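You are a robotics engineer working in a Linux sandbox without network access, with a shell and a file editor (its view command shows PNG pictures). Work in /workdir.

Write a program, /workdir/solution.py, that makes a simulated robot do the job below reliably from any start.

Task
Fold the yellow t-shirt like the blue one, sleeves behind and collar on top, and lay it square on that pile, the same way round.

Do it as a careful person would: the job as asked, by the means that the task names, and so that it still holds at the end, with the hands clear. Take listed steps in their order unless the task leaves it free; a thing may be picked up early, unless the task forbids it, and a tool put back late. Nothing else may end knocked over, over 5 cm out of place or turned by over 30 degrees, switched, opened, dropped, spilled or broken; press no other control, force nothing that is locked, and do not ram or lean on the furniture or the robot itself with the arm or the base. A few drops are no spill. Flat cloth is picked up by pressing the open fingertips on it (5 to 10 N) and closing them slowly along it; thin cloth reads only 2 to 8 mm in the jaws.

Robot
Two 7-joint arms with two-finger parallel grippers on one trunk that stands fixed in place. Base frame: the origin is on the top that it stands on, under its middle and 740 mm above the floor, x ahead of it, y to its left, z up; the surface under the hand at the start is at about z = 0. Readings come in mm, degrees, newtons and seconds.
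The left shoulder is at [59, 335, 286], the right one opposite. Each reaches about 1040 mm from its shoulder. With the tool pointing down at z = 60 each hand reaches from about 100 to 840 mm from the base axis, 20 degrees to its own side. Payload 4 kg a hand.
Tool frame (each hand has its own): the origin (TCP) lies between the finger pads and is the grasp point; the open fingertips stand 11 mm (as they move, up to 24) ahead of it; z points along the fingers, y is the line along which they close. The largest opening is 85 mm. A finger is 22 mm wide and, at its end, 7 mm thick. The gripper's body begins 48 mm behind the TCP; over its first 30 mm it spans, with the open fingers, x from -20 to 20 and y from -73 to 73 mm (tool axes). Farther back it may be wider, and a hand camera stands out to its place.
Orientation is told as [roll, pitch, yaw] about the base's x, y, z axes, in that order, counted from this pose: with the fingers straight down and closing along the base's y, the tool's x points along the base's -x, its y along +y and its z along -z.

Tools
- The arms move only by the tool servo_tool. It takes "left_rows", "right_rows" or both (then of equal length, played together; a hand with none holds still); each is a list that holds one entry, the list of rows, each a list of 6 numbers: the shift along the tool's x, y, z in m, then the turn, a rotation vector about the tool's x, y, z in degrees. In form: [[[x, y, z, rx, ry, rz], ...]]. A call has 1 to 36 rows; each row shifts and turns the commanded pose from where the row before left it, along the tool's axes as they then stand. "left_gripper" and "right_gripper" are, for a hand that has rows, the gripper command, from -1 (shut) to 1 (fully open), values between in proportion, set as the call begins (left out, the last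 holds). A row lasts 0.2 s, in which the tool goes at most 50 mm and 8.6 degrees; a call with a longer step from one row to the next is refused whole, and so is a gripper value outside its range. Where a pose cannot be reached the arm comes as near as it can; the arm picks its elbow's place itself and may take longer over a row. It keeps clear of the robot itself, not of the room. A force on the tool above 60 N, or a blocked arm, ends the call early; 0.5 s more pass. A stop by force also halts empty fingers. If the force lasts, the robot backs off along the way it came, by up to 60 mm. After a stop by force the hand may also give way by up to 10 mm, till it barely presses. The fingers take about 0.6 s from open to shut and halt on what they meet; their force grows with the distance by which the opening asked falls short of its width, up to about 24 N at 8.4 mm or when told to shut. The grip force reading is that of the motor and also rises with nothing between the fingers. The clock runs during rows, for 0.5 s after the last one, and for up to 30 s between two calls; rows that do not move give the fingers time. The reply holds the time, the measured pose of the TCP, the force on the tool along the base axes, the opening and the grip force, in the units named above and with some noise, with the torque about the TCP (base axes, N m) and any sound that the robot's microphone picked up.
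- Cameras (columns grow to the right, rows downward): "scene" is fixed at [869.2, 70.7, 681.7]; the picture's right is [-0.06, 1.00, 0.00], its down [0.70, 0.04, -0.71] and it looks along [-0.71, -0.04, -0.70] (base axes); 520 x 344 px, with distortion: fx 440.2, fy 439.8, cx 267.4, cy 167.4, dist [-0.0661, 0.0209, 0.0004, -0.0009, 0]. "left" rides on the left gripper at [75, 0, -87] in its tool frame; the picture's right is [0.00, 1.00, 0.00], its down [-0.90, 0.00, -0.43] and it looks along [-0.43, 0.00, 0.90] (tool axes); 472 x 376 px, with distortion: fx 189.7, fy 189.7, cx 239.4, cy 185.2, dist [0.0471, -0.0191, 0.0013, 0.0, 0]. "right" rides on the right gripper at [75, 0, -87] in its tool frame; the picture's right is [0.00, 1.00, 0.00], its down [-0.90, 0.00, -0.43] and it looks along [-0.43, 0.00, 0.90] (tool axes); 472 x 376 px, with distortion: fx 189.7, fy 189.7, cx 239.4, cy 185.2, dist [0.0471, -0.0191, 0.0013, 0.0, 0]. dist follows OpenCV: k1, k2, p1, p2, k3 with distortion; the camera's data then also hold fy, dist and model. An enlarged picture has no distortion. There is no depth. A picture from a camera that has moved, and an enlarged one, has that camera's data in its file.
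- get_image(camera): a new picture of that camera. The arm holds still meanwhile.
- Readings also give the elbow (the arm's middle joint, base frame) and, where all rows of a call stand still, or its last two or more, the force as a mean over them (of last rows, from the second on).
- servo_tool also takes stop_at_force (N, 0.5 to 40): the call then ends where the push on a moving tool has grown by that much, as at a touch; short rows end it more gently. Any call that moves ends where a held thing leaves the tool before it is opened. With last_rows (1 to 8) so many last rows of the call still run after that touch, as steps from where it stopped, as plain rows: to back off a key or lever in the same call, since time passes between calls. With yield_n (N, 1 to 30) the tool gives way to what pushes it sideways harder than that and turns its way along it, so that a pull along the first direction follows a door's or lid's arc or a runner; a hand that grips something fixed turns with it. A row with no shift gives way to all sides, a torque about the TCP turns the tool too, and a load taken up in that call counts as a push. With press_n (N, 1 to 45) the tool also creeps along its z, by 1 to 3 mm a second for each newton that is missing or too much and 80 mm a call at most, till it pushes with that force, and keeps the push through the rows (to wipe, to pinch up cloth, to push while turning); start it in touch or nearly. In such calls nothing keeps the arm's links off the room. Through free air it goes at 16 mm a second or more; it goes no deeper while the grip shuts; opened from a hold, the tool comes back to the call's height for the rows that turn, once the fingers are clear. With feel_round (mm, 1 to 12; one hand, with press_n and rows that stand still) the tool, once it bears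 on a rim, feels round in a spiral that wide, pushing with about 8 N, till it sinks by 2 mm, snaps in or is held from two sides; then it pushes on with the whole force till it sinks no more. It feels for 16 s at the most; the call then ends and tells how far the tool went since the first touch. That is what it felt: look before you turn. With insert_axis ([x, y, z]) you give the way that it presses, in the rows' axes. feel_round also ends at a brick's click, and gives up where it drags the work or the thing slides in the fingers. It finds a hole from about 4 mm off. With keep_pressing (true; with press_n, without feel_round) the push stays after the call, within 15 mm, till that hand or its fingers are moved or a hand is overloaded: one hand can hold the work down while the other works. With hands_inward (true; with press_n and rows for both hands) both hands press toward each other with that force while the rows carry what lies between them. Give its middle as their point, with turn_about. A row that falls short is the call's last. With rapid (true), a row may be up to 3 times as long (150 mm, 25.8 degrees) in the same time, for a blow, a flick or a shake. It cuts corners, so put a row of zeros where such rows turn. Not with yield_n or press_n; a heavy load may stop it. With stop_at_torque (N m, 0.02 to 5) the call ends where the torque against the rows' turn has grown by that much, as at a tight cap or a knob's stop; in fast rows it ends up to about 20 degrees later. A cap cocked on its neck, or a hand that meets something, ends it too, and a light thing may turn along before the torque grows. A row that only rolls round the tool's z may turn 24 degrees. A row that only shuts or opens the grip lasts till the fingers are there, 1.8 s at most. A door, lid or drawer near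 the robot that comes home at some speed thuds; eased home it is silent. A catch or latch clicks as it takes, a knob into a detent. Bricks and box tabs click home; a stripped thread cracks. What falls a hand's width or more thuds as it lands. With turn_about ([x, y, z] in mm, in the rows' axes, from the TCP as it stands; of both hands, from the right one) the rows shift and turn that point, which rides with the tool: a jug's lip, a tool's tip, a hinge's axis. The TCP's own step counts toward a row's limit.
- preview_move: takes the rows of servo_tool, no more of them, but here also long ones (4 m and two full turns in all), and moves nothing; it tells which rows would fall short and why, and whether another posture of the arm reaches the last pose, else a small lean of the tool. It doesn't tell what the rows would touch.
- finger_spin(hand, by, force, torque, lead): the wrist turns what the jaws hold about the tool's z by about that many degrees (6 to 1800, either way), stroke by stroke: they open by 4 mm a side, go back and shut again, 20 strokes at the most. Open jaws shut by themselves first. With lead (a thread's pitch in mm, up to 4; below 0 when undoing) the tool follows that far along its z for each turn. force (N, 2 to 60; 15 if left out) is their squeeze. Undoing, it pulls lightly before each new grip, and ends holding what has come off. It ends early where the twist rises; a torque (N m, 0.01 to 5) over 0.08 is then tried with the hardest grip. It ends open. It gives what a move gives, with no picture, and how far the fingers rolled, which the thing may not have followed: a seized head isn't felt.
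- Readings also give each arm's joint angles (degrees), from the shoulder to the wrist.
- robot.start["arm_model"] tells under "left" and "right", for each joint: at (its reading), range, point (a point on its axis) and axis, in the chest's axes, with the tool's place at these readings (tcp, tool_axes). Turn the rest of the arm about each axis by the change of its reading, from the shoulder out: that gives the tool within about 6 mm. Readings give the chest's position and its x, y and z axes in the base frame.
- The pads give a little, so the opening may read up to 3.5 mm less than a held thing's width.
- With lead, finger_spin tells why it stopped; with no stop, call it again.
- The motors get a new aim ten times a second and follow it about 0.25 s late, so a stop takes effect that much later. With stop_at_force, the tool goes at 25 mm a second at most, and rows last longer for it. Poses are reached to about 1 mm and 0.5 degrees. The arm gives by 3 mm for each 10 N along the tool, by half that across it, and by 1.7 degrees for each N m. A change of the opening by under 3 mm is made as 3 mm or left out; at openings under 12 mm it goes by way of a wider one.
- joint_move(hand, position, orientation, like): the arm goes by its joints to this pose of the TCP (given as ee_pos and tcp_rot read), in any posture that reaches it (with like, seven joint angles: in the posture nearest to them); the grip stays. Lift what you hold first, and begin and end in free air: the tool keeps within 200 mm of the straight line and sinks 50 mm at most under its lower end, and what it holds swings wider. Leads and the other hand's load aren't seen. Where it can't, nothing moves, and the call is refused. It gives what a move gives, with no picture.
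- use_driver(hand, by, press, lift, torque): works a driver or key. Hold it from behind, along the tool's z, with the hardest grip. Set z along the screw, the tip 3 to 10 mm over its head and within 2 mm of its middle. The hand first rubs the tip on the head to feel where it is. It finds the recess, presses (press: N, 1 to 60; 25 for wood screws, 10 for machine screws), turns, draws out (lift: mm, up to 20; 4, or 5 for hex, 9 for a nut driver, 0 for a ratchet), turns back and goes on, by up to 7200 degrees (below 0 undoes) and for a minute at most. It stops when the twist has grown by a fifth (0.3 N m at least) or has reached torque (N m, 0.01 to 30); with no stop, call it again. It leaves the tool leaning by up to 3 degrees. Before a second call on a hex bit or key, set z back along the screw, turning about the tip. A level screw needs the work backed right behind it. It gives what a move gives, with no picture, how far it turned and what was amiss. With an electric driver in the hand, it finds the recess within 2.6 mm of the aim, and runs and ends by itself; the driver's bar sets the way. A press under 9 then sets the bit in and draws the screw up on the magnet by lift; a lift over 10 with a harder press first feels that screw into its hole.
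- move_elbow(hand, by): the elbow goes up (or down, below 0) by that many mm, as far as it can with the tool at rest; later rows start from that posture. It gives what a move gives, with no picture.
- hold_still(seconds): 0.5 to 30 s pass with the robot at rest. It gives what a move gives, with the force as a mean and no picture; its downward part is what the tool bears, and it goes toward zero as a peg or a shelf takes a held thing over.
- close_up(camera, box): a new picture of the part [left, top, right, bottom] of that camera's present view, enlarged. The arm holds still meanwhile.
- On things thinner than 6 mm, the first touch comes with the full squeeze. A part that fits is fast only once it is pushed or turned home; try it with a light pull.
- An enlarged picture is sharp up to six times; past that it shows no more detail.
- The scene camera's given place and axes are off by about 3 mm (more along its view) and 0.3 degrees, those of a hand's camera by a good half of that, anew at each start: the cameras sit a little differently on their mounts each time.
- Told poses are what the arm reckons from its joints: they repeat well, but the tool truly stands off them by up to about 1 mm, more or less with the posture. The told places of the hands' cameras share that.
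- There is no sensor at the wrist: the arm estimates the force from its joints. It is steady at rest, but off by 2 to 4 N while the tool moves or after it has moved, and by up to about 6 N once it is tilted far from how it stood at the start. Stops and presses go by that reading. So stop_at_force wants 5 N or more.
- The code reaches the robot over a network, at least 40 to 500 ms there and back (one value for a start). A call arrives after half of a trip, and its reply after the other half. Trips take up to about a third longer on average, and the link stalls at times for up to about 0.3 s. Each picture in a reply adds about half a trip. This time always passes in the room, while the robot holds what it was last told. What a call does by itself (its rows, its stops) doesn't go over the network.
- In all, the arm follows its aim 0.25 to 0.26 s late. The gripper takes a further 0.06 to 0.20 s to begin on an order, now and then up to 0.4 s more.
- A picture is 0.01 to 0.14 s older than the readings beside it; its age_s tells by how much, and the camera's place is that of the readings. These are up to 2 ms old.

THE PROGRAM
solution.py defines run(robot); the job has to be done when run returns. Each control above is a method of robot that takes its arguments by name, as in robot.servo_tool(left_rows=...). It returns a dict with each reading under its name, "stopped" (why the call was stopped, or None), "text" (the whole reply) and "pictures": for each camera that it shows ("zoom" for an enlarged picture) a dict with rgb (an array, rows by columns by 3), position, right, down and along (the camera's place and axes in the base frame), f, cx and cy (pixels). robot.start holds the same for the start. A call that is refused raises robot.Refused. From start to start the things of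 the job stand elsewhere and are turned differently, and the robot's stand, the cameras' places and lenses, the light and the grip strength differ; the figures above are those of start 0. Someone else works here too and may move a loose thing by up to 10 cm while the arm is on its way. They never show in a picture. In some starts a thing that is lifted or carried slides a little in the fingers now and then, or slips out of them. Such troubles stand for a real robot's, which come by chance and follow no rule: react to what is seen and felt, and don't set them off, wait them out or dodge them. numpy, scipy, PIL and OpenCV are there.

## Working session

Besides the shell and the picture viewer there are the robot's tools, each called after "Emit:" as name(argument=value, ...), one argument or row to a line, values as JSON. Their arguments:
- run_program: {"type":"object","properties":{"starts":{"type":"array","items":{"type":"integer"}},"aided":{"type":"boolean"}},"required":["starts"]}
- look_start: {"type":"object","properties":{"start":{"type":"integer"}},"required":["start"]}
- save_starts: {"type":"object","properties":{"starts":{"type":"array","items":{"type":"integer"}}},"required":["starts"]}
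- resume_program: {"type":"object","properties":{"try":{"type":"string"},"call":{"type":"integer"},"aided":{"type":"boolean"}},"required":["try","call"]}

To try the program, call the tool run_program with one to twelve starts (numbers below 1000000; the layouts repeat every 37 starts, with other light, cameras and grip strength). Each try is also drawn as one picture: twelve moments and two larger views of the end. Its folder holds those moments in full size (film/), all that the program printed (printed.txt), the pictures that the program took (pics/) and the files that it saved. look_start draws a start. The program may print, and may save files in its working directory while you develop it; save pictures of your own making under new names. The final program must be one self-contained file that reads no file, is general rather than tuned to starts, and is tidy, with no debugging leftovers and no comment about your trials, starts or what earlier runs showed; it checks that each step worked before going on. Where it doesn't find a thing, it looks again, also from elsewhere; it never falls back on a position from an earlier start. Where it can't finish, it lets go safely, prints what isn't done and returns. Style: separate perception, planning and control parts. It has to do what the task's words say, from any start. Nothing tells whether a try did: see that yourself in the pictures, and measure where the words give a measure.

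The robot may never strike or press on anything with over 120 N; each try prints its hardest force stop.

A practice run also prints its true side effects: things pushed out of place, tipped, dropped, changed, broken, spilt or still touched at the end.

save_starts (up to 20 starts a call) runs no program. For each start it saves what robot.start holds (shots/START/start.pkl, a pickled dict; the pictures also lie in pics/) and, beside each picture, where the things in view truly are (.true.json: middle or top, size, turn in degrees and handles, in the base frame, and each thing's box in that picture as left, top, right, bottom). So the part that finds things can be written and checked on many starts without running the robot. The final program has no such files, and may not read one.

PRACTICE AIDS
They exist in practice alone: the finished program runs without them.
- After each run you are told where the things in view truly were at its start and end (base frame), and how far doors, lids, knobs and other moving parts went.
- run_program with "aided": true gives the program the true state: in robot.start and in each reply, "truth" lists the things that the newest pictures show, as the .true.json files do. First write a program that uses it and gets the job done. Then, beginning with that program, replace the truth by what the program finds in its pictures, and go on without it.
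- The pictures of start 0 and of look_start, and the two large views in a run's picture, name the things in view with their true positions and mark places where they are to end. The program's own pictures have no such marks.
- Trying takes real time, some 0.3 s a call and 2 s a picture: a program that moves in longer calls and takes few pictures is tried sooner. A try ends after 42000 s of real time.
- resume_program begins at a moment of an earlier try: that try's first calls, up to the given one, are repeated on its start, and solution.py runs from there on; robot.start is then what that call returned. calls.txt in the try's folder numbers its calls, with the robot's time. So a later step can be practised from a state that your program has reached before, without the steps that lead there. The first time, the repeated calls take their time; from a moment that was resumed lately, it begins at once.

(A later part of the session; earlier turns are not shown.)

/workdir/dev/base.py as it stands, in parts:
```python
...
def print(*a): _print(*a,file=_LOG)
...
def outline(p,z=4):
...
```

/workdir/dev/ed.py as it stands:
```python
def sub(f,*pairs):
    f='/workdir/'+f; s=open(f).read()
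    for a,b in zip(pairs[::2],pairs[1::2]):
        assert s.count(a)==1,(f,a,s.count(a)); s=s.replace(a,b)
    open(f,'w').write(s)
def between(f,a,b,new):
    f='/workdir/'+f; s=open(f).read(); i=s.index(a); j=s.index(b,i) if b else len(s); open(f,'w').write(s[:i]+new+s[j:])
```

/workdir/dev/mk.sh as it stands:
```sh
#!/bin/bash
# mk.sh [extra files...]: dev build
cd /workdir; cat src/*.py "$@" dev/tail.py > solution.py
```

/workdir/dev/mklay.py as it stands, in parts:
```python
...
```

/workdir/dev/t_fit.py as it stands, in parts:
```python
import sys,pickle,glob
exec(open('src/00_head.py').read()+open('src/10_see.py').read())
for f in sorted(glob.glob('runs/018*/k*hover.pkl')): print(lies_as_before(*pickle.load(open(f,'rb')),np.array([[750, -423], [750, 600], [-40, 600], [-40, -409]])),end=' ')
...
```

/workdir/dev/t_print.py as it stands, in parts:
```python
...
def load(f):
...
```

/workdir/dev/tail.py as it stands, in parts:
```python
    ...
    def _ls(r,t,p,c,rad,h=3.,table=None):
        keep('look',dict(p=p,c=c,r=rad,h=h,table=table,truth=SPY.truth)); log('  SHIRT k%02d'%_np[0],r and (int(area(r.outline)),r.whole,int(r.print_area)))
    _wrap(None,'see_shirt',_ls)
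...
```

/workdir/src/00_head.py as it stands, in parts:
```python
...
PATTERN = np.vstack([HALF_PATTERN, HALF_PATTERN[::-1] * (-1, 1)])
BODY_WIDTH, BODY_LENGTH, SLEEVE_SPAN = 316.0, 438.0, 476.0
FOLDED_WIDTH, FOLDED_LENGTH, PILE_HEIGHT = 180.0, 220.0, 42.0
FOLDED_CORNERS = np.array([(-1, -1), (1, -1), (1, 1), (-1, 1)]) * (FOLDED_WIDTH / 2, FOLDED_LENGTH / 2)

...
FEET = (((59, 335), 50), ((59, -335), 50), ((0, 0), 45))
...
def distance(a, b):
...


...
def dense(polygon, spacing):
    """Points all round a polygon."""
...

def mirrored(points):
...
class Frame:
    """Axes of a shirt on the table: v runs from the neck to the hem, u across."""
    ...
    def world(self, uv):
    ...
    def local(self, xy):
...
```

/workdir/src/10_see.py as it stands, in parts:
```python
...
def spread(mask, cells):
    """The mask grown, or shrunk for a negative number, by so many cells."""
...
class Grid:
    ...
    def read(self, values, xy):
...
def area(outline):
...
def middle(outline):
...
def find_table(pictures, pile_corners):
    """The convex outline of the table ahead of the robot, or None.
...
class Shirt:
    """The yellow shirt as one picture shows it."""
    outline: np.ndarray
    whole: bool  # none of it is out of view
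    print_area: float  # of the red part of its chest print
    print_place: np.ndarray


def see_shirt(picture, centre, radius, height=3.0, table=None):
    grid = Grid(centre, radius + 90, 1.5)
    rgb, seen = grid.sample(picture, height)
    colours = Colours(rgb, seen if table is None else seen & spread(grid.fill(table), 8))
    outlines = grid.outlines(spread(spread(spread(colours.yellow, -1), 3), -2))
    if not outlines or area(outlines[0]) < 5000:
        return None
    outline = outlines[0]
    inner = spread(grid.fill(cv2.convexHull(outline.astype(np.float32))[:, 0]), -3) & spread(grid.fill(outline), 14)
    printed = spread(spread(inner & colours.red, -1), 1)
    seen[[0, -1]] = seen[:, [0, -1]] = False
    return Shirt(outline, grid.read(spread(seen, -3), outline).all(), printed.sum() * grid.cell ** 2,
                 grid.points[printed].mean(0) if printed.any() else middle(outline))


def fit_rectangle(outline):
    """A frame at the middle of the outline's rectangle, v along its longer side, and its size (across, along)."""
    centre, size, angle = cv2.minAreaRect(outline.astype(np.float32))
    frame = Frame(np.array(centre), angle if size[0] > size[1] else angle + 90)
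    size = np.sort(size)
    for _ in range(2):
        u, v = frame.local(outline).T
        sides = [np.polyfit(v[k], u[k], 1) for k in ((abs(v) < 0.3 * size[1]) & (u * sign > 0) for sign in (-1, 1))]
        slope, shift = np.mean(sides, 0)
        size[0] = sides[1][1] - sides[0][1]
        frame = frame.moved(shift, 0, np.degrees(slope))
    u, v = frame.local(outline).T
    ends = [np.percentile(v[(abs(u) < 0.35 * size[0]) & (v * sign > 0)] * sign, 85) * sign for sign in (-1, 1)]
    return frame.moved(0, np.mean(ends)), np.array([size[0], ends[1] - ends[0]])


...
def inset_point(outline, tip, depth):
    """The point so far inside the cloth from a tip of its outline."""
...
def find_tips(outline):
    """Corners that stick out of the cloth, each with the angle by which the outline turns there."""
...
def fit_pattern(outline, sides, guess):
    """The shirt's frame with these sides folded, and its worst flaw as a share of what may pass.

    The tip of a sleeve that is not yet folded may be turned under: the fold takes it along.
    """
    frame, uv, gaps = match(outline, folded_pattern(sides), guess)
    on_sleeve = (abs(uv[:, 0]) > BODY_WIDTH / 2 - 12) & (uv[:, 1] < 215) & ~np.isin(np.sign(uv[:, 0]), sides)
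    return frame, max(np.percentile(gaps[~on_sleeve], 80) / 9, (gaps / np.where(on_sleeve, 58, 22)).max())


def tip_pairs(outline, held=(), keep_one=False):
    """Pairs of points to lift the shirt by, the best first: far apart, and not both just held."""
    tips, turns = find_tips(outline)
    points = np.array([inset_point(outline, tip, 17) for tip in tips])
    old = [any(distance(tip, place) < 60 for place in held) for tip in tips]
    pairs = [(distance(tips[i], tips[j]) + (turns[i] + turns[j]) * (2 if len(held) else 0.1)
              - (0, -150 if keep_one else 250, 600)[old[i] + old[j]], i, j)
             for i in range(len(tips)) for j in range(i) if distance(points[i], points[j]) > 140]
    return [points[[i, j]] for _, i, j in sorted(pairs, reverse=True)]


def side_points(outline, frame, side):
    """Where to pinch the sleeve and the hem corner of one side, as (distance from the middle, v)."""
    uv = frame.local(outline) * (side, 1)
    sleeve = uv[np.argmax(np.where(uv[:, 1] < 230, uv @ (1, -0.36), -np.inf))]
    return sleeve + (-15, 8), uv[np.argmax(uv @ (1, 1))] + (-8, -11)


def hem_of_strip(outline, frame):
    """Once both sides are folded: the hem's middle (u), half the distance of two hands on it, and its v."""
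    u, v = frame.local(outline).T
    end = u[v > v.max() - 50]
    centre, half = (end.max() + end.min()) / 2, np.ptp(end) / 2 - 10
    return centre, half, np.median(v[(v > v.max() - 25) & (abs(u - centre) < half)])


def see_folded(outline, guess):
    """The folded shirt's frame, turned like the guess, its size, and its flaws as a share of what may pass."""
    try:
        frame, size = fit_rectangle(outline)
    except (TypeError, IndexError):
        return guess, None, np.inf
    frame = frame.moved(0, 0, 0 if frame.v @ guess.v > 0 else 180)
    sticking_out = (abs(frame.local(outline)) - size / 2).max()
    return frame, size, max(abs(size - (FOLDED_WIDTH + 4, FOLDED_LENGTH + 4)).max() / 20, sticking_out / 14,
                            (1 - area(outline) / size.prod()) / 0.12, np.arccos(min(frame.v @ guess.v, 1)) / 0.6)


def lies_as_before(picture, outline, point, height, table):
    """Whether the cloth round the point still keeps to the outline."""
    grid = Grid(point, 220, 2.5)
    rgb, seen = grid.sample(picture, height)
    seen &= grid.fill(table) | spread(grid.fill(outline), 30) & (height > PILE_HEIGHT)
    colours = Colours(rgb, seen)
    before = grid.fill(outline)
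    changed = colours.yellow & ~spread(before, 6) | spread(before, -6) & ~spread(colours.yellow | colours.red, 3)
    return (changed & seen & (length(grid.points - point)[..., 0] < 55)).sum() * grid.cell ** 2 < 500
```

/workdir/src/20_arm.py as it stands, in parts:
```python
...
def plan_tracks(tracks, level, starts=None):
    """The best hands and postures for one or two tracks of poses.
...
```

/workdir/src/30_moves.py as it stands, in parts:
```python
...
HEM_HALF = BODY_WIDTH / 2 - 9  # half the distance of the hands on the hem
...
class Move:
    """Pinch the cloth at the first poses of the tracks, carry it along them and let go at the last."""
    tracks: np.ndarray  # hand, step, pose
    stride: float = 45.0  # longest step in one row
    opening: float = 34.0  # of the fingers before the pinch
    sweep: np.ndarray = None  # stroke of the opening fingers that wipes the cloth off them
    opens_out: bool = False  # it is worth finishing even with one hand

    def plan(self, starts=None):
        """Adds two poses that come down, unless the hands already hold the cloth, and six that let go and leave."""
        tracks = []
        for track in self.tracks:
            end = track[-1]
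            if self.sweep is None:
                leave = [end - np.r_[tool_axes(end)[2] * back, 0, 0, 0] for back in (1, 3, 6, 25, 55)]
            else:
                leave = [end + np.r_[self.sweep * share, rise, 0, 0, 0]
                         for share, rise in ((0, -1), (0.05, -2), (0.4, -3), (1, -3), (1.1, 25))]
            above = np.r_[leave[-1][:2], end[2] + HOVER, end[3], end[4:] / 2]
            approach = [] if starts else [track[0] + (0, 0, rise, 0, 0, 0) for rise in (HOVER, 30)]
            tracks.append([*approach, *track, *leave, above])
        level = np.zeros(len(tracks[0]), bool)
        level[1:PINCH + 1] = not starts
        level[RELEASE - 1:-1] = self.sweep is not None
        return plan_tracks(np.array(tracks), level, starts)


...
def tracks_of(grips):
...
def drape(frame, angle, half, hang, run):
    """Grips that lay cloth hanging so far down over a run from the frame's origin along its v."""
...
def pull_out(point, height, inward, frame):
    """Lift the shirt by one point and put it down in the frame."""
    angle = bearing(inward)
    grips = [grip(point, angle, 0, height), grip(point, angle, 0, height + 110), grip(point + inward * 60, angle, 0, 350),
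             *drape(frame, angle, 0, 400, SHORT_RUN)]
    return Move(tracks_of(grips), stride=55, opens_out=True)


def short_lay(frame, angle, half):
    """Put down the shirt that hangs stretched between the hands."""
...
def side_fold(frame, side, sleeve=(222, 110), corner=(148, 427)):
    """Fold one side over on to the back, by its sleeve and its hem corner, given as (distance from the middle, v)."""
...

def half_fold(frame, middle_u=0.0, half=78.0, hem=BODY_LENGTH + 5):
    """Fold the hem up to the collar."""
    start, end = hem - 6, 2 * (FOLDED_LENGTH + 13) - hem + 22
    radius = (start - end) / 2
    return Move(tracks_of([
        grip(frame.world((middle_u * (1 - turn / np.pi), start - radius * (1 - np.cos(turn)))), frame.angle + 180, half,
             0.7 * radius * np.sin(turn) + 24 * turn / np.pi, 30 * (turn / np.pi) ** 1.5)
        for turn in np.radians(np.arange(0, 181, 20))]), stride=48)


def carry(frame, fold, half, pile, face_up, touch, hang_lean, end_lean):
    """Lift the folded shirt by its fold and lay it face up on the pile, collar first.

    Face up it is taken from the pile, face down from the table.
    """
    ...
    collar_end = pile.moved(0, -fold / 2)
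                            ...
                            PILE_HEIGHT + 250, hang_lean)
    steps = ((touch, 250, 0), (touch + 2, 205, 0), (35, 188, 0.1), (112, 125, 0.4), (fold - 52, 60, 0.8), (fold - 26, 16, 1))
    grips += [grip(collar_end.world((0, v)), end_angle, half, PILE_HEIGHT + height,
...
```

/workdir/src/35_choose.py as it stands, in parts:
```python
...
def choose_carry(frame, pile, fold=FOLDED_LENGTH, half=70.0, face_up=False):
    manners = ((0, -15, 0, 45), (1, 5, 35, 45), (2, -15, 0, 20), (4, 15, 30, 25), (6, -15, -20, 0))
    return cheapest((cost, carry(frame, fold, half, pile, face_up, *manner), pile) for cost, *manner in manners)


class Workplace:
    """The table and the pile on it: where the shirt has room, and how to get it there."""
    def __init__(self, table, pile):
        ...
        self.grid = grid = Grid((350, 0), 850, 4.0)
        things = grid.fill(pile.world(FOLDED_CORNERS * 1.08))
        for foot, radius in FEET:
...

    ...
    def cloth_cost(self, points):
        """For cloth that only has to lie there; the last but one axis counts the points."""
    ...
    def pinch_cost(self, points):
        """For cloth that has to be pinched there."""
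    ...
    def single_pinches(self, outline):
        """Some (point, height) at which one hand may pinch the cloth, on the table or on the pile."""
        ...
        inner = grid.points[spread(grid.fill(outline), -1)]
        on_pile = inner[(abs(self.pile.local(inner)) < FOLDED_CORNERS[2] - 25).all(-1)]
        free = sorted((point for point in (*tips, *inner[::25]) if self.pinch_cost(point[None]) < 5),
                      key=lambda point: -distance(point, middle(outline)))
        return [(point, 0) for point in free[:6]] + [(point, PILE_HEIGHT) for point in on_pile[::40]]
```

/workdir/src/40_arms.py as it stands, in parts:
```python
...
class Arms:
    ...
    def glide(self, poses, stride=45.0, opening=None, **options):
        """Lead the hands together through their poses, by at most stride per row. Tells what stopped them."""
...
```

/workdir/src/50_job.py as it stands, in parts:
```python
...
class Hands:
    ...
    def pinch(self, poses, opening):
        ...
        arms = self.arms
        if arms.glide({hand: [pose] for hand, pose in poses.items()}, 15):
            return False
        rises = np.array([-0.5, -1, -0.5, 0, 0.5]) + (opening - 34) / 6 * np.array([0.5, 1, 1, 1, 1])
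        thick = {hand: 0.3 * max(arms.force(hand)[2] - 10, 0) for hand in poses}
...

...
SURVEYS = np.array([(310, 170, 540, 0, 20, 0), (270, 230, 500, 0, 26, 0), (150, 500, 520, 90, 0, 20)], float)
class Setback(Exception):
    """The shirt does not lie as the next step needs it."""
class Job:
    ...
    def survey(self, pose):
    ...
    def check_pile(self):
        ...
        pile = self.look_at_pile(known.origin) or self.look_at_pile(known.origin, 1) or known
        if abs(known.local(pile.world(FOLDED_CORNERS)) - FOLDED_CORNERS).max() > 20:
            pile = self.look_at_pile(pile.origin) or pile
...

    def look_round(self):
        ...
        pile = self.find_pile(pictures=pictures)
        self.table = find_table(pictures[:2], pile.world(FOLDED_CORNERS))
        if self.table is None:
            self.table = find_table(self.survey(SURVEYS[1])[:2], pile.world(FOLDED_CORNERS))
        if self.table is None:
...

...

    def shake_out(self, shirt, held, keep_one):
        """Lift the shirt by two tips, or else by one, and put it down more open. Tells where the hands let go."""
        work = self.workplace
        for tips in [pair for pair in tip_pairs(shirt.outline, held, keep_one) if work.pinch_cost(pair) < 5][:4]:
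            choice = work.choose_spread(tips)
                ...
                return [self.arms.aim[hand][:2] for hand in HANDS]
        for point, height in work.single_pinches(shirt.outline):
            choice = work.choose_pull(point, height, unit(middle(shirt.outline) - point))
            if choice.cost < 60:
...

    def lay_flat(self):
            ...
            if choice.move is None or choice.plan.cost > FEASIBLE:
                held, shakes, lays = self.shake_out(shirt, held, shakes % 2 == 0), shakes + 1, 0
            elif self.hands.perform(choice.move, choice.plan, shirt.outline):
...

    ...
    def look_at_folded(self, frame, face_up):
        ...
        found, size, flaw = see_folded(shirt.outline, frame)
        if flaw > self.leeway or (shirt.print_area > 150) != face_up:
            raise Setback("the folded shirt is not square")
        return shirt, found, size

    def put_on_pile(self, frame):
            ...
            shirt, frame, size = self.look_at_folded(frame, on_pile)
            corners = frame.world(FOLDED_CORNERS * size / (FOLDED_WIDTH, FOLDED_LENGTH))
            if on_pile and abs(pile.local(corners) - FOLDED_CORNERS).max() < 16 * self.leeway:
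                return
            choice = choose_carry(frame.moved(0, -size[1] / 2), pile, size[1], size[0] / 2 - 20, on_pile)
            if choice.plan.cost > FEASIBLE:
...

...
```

```bash
cd /workdir && python - <<'E'
exec(open('dev/ed.py').read())
sub('src/00_head.py',"FOLDED_WIDTH, FOLDED_LENGTH, PILE_HEIGHT = 180.0, 220.0, 42.0\n",
"FOLDED_WIDTH, FOLDED_LENGTH = 180.0, 220.0\nPILE_SIZE, PILE_HEIGHT = np.array([189.0, 229.0]), 42.0\n",
"FOLDED_CORNERS = np.array([(-1, -1), (1, -1), (1, 1), (-1, 1)]) * (FOLDED_WIDTH / 2, FOLDED_LENGTH / 2)",
"CORNERS = np.array([(-1, -1), (1, -1), (1, 1), (-1, 1)]) / 2\nPILE_CORNERS = CORNERS * PILE_SIZE")
sub('src/10_see.py',
'''def fit_rectangle(outline):
    """A frame at the middle of the outline's rectangle, v along its longer side, and its size (across, along)."""
    centre, size, angle = cv2.minAreaRect(outline.astype(np.float32))
    frame = Frame(np.array(centre), angle if size[0] > size[1] else angle + 90)
    size = np.sort(size)
''','''def fit_rectangle(outline, guess=None):
    """A frame at the middle of the outline's rectangle, and its size (across, along).

    The frame is turned like the guess, or else has v along the longer side.
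    """
    centre, size, angle = cv2.minAreaRect(outline.astype(np.float32))
    frame = Frame(np.array(centre), angle + 90 * (round((guess.angle - angle) / 90) if guess else size[0] < size[1]))
    size = np.ptp(frame.local(outline), axis=0)
''',
'''    print_place: np.ndarray

''','''    print_place: np.ndarray
    blue: np.ndarray  # points round it where the blue shirt shows

''',
'''                 grid.points[printed].mean(0) if printed.any() else middle(outline))''',
'''                 grid.points[printed].mean(0) if printed.any() else middle(outline),
                 grid.points[spread(colours.blue & (colours.brightness > -1) & ~inner, -5) & spread(inner, 45)])''',
"    return frame, max(np.percentile(gaps[~on_sleeve], 80) / 9, (gaps / np.where(on_sleeve, 58, 22)).max())",
"    allowed = np.where(on_sleeve, 76 if sides else 64, 28 if sides else 24)\n    return frame, max(np.percentile(gaps[~on_sleeve], 80) / (12 if sides else 10), (gaps / allowed).max())")
between('src/10_see.py','def tip_pairs','def side_points','''def like_a_hem(outline, one, other):
    """Whether the outline runs straight from one tip to the other, about as far as the hem is wide."""
    gaps = cKDTree(outline).query(np.linspace(one, other, 20))[0]
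    return 225 < distance(one, other) < BODY_WIDTH + 20 and gaps.max() < 14


def tip_pairs(outline, held=(), keep_one=False):
    """Pairs of points to lift the shirt by, the best first: far apart or like a hem's corners, and not both just held."""
    tips, turns = find_tips(outline)
    points = np.array([inset_point(outline, tip, 17) for tip in tips])
    old = [any(distance(tip, place) < 60 for place in held) for tip in tips]
    opened = area(outline) > 0.2 * BODY_LENGTH * BODY_WIDTH * 2.5
    pairs = [(distance(tips[i], tips[j]) + (turns[i] + turns[j]) * (2 if len(held) else 0.1)
              + 400 * (opened and min(turns[i], turns[j]) > 55 and like_a_hem(outline, tips[i], tips[j]))
              - (0, -150 if keep_one else 250, 900)[old[i] + old[j]], i, j)
             for i in range(len(tips)) for j in range(i) if distance(points[i], points[j]) > 140]
    return [points[[i, j]] for _, i, j in sorted(pairs, reverse=True)]


'''.replace("0.2 * BODY_LENGTH * BODY_WIDTH * 2.5","BODY_LENGTH * BODY_WIDTH / 2"))
between('src/10_see.py','def hem_of_strip','def lies_as_before','''def hem_of_strip(outline, frame):
    """Once both sides are folded: the hem's middle (u), half the distance of two hands on it, and its v.

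    Last comes how far the outer layer of cloth ends short of the inner one, which shows as a step in the outline.
    """
    u, v = frame.local(outline).T
    end = u[v > v.max() - 50]
    centre, width = (end.max() + end.min()) / 2, np.ptp(end)
    hem = np.median(v[(v > v.max() - 25) & (abs(u - centre) < width / 2 - 10)])
    step = hem - max(v[(u - centre) * side > width / 2 - 6].max() for side in (-1, 1))
    return centre, width / 2 - 10, hem, min(step, 30) if step > 12 else 0


def see_folded(outline, guess):
    """The folded shirt's frame, turned like the guess, its size, and its flaws as a share of what may pass."""
    try:
        frame, size = fit_rectangle(outline, guess)
    except (TypeError, IndexError):
        return guess, None, np.inf
    sticking_out = (abs(frame.local(outline)) - size / 2).max()
    return frame, size, max(abs(size - PILE_SIZE).max() / 24, sticking_out / 15, (1 - area(outline) / size.prod()) / 0.12)


''')
sub('src/30_moves.py','''def half_fold(frame, middle_u=0.0, half=78.0, hem=BODY_LENGTH + 5):
    """Fold the hem up to the collar."""
    start, end = hem - 6, 2 * (FOLDED_LENGTH + 13) - hem + 22
''','''def half_fold(frame, middle_u=0.0, half=78.0, hem=BODY_LENGTH + 5, step=0.0):
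    """Fold the hem up to the collar; where its layers end a step apart, the fingers take so much more."""
    start, end = hem - 6 - step / 2, 2 * (FOLDED_LENGTH + 13) - hem + 22 + step
''',"        for turn in np.radians(np.arange(0, 181, 20))]), stride=48)","        for turn in np.radians(np.arange(0, 181, 20))]), stride=48, opening=34 + step)",
"(112, 125, 0.4), (fold - 52, 60, 0.8), (fold - 26, 16, 1))","(115, 125, 0.4), (fold - 47, 60, 0.8), (fold - 21, 16, 1))",
"((touch, 250, 0), (touch + 2, 205, 0), (35, 188, 0.1)","((touch, 250, 0), (touch + 2, 205, 0), (39, 188, 0.1)",
"    opens_out: bool = False  # it is worth finishing even with one hand\n","    opens_out: bool = False  # it is worth finishing even with one hand\n",
"    return Move(tracks_of(grips), stride=55, opens_out=True)\n\n\ndef short_lay","    return Move(tracks_of(grips), stride=55, opens_out=True)\n\n\ndef short_lay")
sub('src/35_choose.py',"manners = ((0, -15, 0, 45), (1, 5, 35, 45), (2, -15, 0, 20), (4, 15, 30, 25), (6, -15, -20, 0))",
"manners = ((0, -11, 0, 45), (1, 9, 35, 45), (2, -11, 0, 20), (4, 19, 30, 25), (6, -11, -20, 0))",
"pile.world(FOLDED_CORNERS * 1.08)","pile.world(PILE_CORNERS * 1.03)",
"on_pile = inner[(abs(self.pile.local(inner)) < FOLDED_CORNERS[2] - 25).all(-1)]",
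"on_pile = sorted(inner[(abs(self.pile.local(inner)) < PILE_SIZE / 2 - 25).all(-1)][::7],\n                         key=lambda point: self.pile.local(point)[1])",
"        return [(point, 0) for point in free[:6]] + [(point, PILE_HEIGHT) for point in on_pile[::40]]",
"        return [(point, PILE_HEIGHT + 3) for point in on_pile[:6]] + [(point, 0) for point in free[:6]]")
sub('src/50_job.py',
"if abs(known.local(pile.world(FOLDED_CORNERS)) - FOLDED_CORNERS).max() > 20:","if abs(known.local(pile.world(PILE_CORNERS)) - PILE_CORNERS).max() > 20:",
"find_table(pictures[:2], pile.world(FOLDED_CORNERS))","find_table(pictures[:2], pile.world(PILE_CORNERS))",
"find_table(self.survey(SURVEYS[1])[:2], pile.world(FOLDED_CORNERS))","find_table(self.survey(SURVEYS[1])[:2], pile.world(PILE_CORNERS))",
"""        if arms.glide({hand: [pose] for hand, pose in poses.items()}, 15):
            return False
""","""        if len(poses) == 1:
            # A single hand may meet the pile or thick cloth, so it feels its way down.
            if arms.glide({hand: [pose] for hand, pose in poses.items()}, 15, stop_at_force=12):
                poses = {hand: arms.aim[hand] for hand in poses}
        elif arms.glide({hand: [pose] for hand, pose in poses.items()}, 15):
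            return False
""",
"""    def shake_out(self, shirt, held, keep_one):
""","""    def shake_out(self, shirt, held, count):
""",
"tip_pairs(shirt.outline, held, keep_one)","tip_pairs(shirt.outline, held, count % 2 == 0)",
"        for point, height in work.single_pinches(shirt.outline):\n","        pinches = work.single_pinches(shirt.outline)\n        for point, height in pinches[count:] + pinches[:count]:\n",
"self.shake_out(shirt, held, shakes % 2 == 0)","self.shake_out(shirt, held, shakes)",
"""            corners = frame.world(FOLDED_CORNERS * size / (FOLDED_WIDTH, FOLDED_LENGTH))
            if on_pile and abs(pile.local(corners) - FOLDED_CORNERS).max() < 16 * self.leeway:
                return
""","""            if on_pile and len(shirt.blue) > 300:
                raise Setback("the pile is not where it was")
            if on_pile and abs(pile.local(frame.world(CORNERS * size)) - PILE_CORNERS).max() < 24:
                return
""",
"""        if flaw > self.leeway or (shirt.print_area > 150) != face_up:
            raise Setback("the folded shirt is not square")
""","""        if flaw > (1 if face_up else self.leeway + 0.2):
            raise Setback("the folded shirt is not square")
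        aside, along = found.local(shirt.print_place)
        if (shirt.print_area > 150) != face_up or face_up and (abs(aside) > 28 or along < 0):
            raise Setback("the folded shirt is not the right way round")
""")
sub('dev/tail.py',"r and (int(area(r.outline)),r.whole,int(r.print_area))","r and (int(area(r.outline)),bool(r.whole),int(r.print_area),len(r.blue))")
E
grep -n FOLDED_CORNERS src/*.py dev/*.py | cut -c1-140; cat > dev/t_look.py <<'E'
import sys,pickle,glob,numpy as np
exec(open('src/00_head.py').read()+open('src/10_see.py').read())
def L(f):
    k=pickle.load(open('runs/021_start%s_look.pkl'%f,'rb')); return see_shirt(k['p'],k['c'],k['r'],k['h'],k['table'])
for f,fr in (('2035/k05',(569,-112,140.1)),('2038/k05',(291,-256,81.9)),('2041/k05',(259,193,280.9)),('2044/k11',(305,-257,68.8))):
    print(f,np.round(hem_of_strip(L(f).outline,Frame(np.array(fr[:2],float),fr[2]))))
for f,fr in (('2035/k07',(544,349,335)),('2038/k07',(316,333,335)),('2038/k08',(316,333,335)),('2041/k07',(358,398,4.2)),('2044/k13',(412,364,356))):
    s=L(f); P=Frame(np.array(fr[:2],float),fr[2]); F,size,flaw=see_folded(s.outline,P)
    print(f,size.round(),round(flaw,2),'edges',abs(P.local(F.world(CORNERS*size))-PILE_CORNERS).max().round(),'print',F.local(s.print_place).round(),'blue',len(s.blue),'out',(abs(F.local(s.outline))-size/2).max(0).round())
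for f,held in (('2038/k11',[(100,119),(460,119)]),('2038/k12',[(100,119),(460,119)]),('2044/k07',[(160,167),(520,167)]),('2044/k06',[])):
    s=L(f); print(f,int(area(s.outline)),[p.round().tolist() for p in tip_pairs(s.outline,held,False)[:2]])
E
python dev/t_look.py
```

```text
dev/mklay.py:11:    out[n]=dict(table=find_table(P,F.world(FOLDED_CORNERS)),pile=(F.origin,F.angle),heap=y)
dev/t_plan.py:7:    cv2.fillPoly(im,[c(L['table'])],(60,60,60)); cv2.fillPoly(im,[c(W.pile.world(FOLDED_CORNERS))],(200,100,0))
2035/k05 [ -2.  83. 434.  27.]
2038/k05 [  0.  78. 438.   0.]
2041/k05 [ -1.  73. 435.   0.]
2044/k11 [  0.  81. 431.   0.]
2035/k07 [216. 243.] 1.13 edges 27.0 print [-7. 48.] blue 0 out [11.  2.]
2038/k07 [197. 231.] 0.69 edges 12.0 print [-4. 63.] blue 0 out [10.  4.]
2038/k08 [215. 239.] 1.07 edges 22.0 print [-8. 70.] blue 0 out [11.  6.]
2041/k07 [186. 224.] 0.62 edges 12.0 print [ 1. 64.] blue 0 out [9. 3.]
2044/k13 [189. 235.] 0.52 edges 11.0 print [-24.  74.] blue 0 out [6. 6.]
2038/k11 118966 [[[502.0, 104.0], [477.0, -126.0]], [[104.0, -34.0], [477.0, -126.0]]]
2038/k12 85079 [[[166.0, -90.0], [510.0, 105.0]], [[112.0, -5.0], [510.0, 105.0]]]
2044/k07 86110 [[[426.0, -80.0], [577.0, 162.0]], [[115.0, 156.0], [577.0, 162.0]]]
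2044/k06 103434 [[[580.0, 105.0], [292.0, -242.0]], [[285.0, -227.0], [580.0, 105.0]]]
```

```bash
cd /workdir && sed -i 's/FOLDED_CORNERS/PILE_CORNERS/' dev/mklay.py dev/t_plan.py && sed -i 's/abs(aside) > 28/abs(aside) > 35/' src/50_job.py && cat dev/t_plan.py && export OMP_NUM_THREADS=1 && (python dev/t_plan.py 1 2 5 7 11 14 > tmp/p1.txt & python dev/t_plan.py 15 19 22 28 31 34 > tmp/p2.txt; wait); cat tmp/p1.txt tmp/p2.txt | cut -c1-200
```

```text
import sys,pickle,time
exec(''.join(open('src/'+f).read() for f in('00_head.py','10_see.py','20_arm.py','30_moves.py','35_choose.py')))
LL=pickle.load(open('tmp/layouts.pkl','rb')); tiles=[]
for n in map(int,sys.argv[1:]):
    L=LL[n]; t=time.time(); W=Workplace(L['table'],Frame(*L['pile'])); R=W.folding_frames; T=[time.time()-t]
    im=np.zeros((260,200,3),'u1'); c=lambda q:np.round((np.asarray(q)-(-100,-650))/5).astype(int)
    cv2.fillPoly(im,[c(L['table'])],(60,60,60)); cv2.fillPoly(im,[c(W.pile.world(PILE_CORNERS))],(200,100,0))
    for f,r in FEET: cv2.circle(im,tuple(c(f).tolist()),r//5,(255,255,255),-1)
    cv2.fillPoly(im,[c(L['outline'])],(0,120,120))
    tips=tip_pairs(L['outline'])[0]; t=time.time(); S=W.choose_spread(tips); T.append(time.time()-t)
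    box=np.array([(-158,0),(158,0),(158,280),(-158,280)])
    cv2.polylines(im,[c(S.frame.world(box))],True,(0,0,255),1)
    msg='%d F %.1f %s %d | tips %.1f S %.1f/%.1f %d'%(n,R[0][0],R[0][1].origin.round(),R[0][1].angle,W.pinch_cost(tips),S.cost,S.plan.cost,S.frame.angle)
    hem=S.frame.world(mirrored([(150,10)]))
    for up in (True,False):
        t=time.time(); D=W.choose_flat_lay(hem,S.frame.v,up); msg+=' | %s D %.1f/%.1f'%('up' if up else 'dn',D.cost-R[0][0],D.plan.cost)
        if D.cost>R[0][0]+8:
            G,f=W.choose_rest(hem,S.frame.v,up,D.cost-4)
            if G.move: msg+=' G %.1f/%.1f %d'%(G.cost-R[0][0],G.plan.cost,G.frame.angle); cv2.polylines(im,[c(G.frame.world(box))],True,(0,255,0),1)
        T.append(time.time()-t)
    cv2.polylines(im,[c(R[0][1].world(PATTERN))],True,(0,255,255),1)
    print(msg,np.round(T).astype(int),flush=True)
    cv2.putText(im,str(n),(2,14),0,.5,(255,255,255)); tiles.append(im)
while len(tiles)%9: tiles.append(tiles[0]*0)
cv2.imwrite('tmp/m%s.jpg'%sys.argv[1],np.vstack([np.hstack(tiles[i:i+9]) for i in range(0,len(tiles),9)]))
1 F 10.6 [ 398. -359.] 130 | tips 0.0 S 0.8/0.8 55 | up D 7.4/3.7 | dn D 7.2/3.5 [5 1 1 0]
2 F 10.7 [ 244. -287.] 80 | tips 0.0 S 0.3/0.9 260 | up D 4.7/4.3 | dn D 1.3/2.3 [6 1 0 0]
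5 F 6.2 [ 410. -347.] 130 | tips 0.0 S 1.5/1.9 55 | up D 6.1/3.6 | dn D 4.2/2.2 [5 1 0 0]
7 F 7.4 [403. 429.] 240 | tips 0.2 S 1.5/1.6 310 | up D 14.2/7.5 G 4.0/3.2 315 | dn D 4.1/4.1 [5 1 2 0]
11 F 11.1 [ 487. -207.] 160 | tips 0.0 S 0.7/1.5 100 | up D 7.5/5.5 | dn D 8.8/5.9 [6 2 0 1]
14 F 5.7 [ 375. -247.] 105 | tips 2.9 S 0.7/1.6 270 | up D 0.1/0.6 | dn D 0.3/1.1 [16  1  0  0]
15 F 10.4 [ 398. -359.] 130 | tips 0.0 S 2.0/2.3 55 | up D 22.5/6.8 G 17.2/0.3 50 | dn D 17.6/5.4 [ 5  1 26 18]
19 F 83.0 [355. 429.] 240 | tips 0.0 S 4.4/3.2 340 | up D 76.3/16.3 G 70.6/1.0 40 | dn D 70.3/10.3 [ 5  3 18 20]
22 F 12.5 [244. 239.] 280 | tips 0.0 S 0.3/0.9 260 | up D 0.5/1.5 | dn D 1.2/2.2 [6 2 0 0]
28 F 11.4 [183.  85.] 290 | tips 0.0 S 0.5/1.3 100 | up D 12.4/3.7 | dn D 11.1/2.9 [ 6  1 25  1]
31 F 6.1 [ 410. -347.] 130 | tips 0.0 S 0.7/0.8 60 | up D 15.1/5.5 | dn D 12.5/3.9 [ 5  1 25 14]
34 F 11.6 [213.  91.] 285 | tips 0.0 S 0.3/0.9 260 | up D 11.0/3.0 | dn D 12.0/2.9 [ 7  2  2 25]
```

```bash
cd /workdir && export OMP_NUM_THREADS=1 && python - <<'E'
import sys,pickle,time
exec(''.join(open('src/'+f).read() for f in('00_head.py','10_see.py','20_arm.py','30_moves.py','35_choose.py')))
LL=pickle.load(open('tmp/layouts.pkl','rb')); tiles=[]
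for n in (19,35,4,15,1,11):
    L=LL[n]; W=Workplace(L['table'],Frame(*L['pile'])); R=W.folding_frames
    im=np.zeros((520,400,3),'u1'); c=lambda q:np.round((np.asarray(q)*(1,-1)-(-250,-650))/2.5).astype(int)
    cv2.fillPoly(im,[c(L['table'])],(60,60,60)); cv2.fillPoly(im,[c(W.pile.world(PILE_CORNERS))],(200,100,0)); cv2.circle(im,tuple(c(W.pile.world((0,-100))).tolist()),6,(255,255,255),1)
    for f,r in FEET: cv2.circle(im,tuple(c(f).tolist()),int(r/2.5),(255,255,255),-1)
    cv2.fillPoly(im,[c(L['outline'])],(0,120,120))
    for (cost,F),col in zip(R[:2],((0,255,255),(0,160,255))): cv2.polylines(im,[c(F.world(PATTERN))],True,col,1)
    F=R[0][1]; pinched = mirrored([(222, 110), (148, 427), (148, 465)])
    lay = tracks_of(drape(F, F.angle, HEM_HALF, BODY_LENGTH, BODY_LENGTH))
    print(n,L['table'].round().tolist(),np.round(L['pile'][0]),round(L['pile'][1]),'total %.1f'%R[0][0],'cloth %.1f pinch %.1f'%(W.cloth_cost(F.world(dense(PATTERN,35))),W.pinch_cost(F.world(pinched))),[round(m.plan().cost,1) for m in (half_fold(F), side_fold(F, 1), side_fold(F, -1))],round(plan_tracks(lay, np.arange(4) == 3).cost,1),round(choose_carry(F,W.pile).plan.cost,1))
    cv2.putText(im,str(n),(2,14),0,.5,(255,255,255)); tiles.append(im)
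cv2.imwrite('tmp/a.png',np.vstack([np.hstack(tiles[:3]),np.hstack(tiles[3:])]))
E
```

```text
19 [[104.0, -600.0], [1000.0, 296.0], [1000.0, 600.0], [-40.0, 600.0], [-40.0, -600.0]] [482.  48.] -16 total 83.0 cloth 2.0 pinch 0.3 [2.9, 1.2, 2.0] 10.5 5.2
35 [[703.0, 72.0], [244.0, 600.0], [-40.0, 600.0], [-40.0, -600.0], [31.0, -600.0]] [384.  24.] -66 total 73.5 cloth 51.5 pinch 1.4 [2.7, 0.3, 0.6] 7.3 4.1
4 [[617.0, 20.0], [36.0, 600.0], [-40.0, 600.0], [-40.0, -600.0], [-25.0, -600.0]] [-119.  492.] 56 total 77.2 cloth 1.7 pinch 4.3 [0.6, 1.7, 1.2] 0.4 46.8
15 [[853.0, 87.0], [358.0, 600.0], [-40.0, 600.0], [-40.0, -600.0], [167.0, -600.0]] [498.  50.] -48 total 10.4 cloth 1.2 pinch 2.6 [3.0, 1.9, 1.0] 2.5 2.6
1 [[856.0, 84.0], [358.0, 600.0], [-40.0, 600.0], [-40.0, -600.0], [172.0, -600.0]] [532.  50.] -59 total 10.6 cloth 0.9 pinch 2.4 [3.0, 1.9, 1.0] 2.5 3.1
11 [[502.0, -423.0], [502.0, 600.0], [-40.0, 600.0], [-40.0, -413.0]] [276. 425.] -4 total 11.1 cloth 0.9 pinch 0.1 [5.1, 1.6, 1.3] 2.1 1.6
```

View /workdir/tmp/a.png

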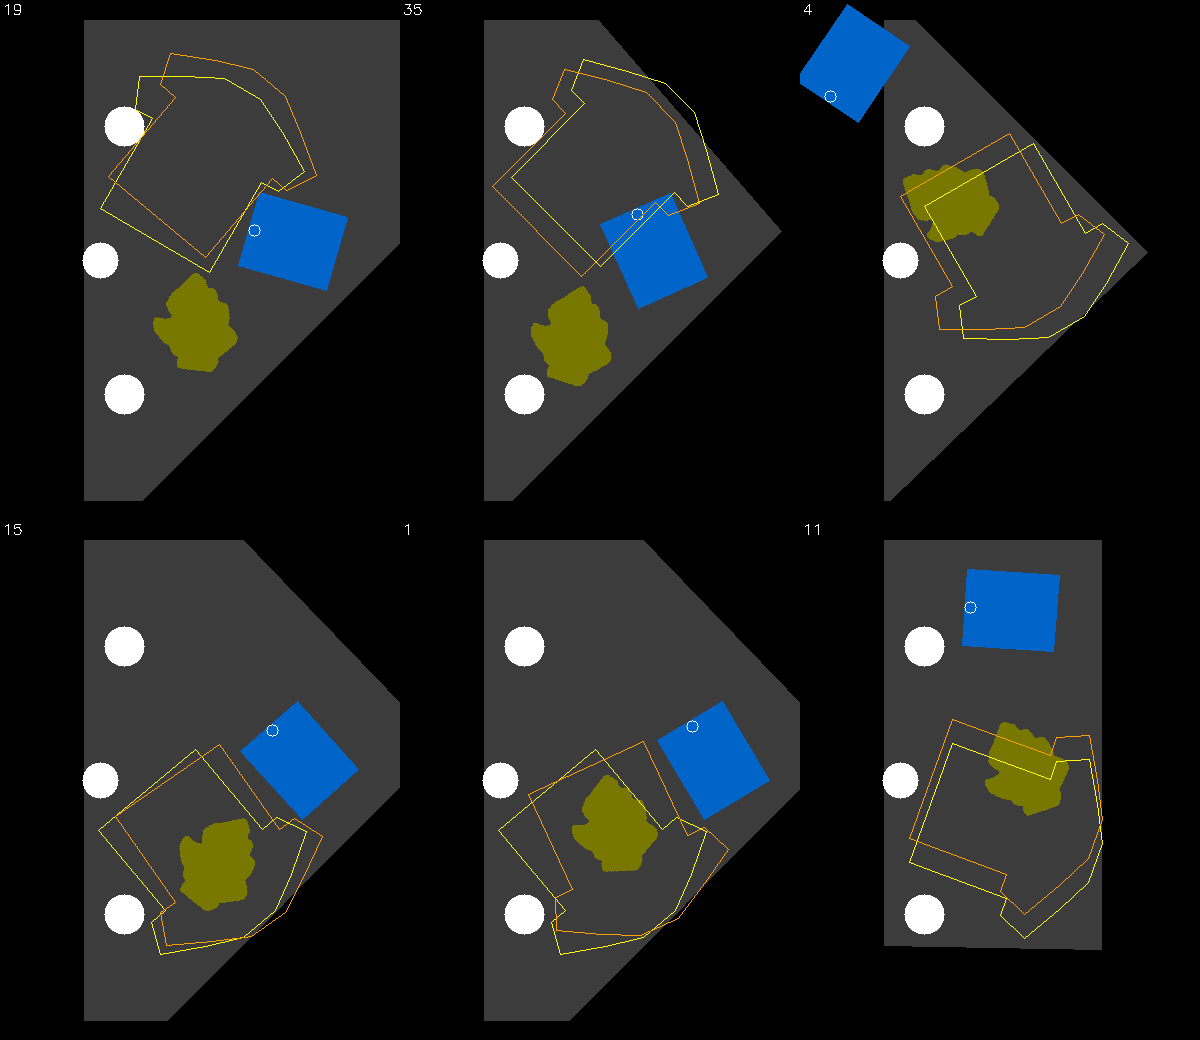

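```bash
cd /workdir && echo "LIMIT=340" > dev/l340.py && dev/mk.sh dev/l340.py && python -c "import ast;ast.parse(open('solution.py').read())"
```

```text
(no output)
```

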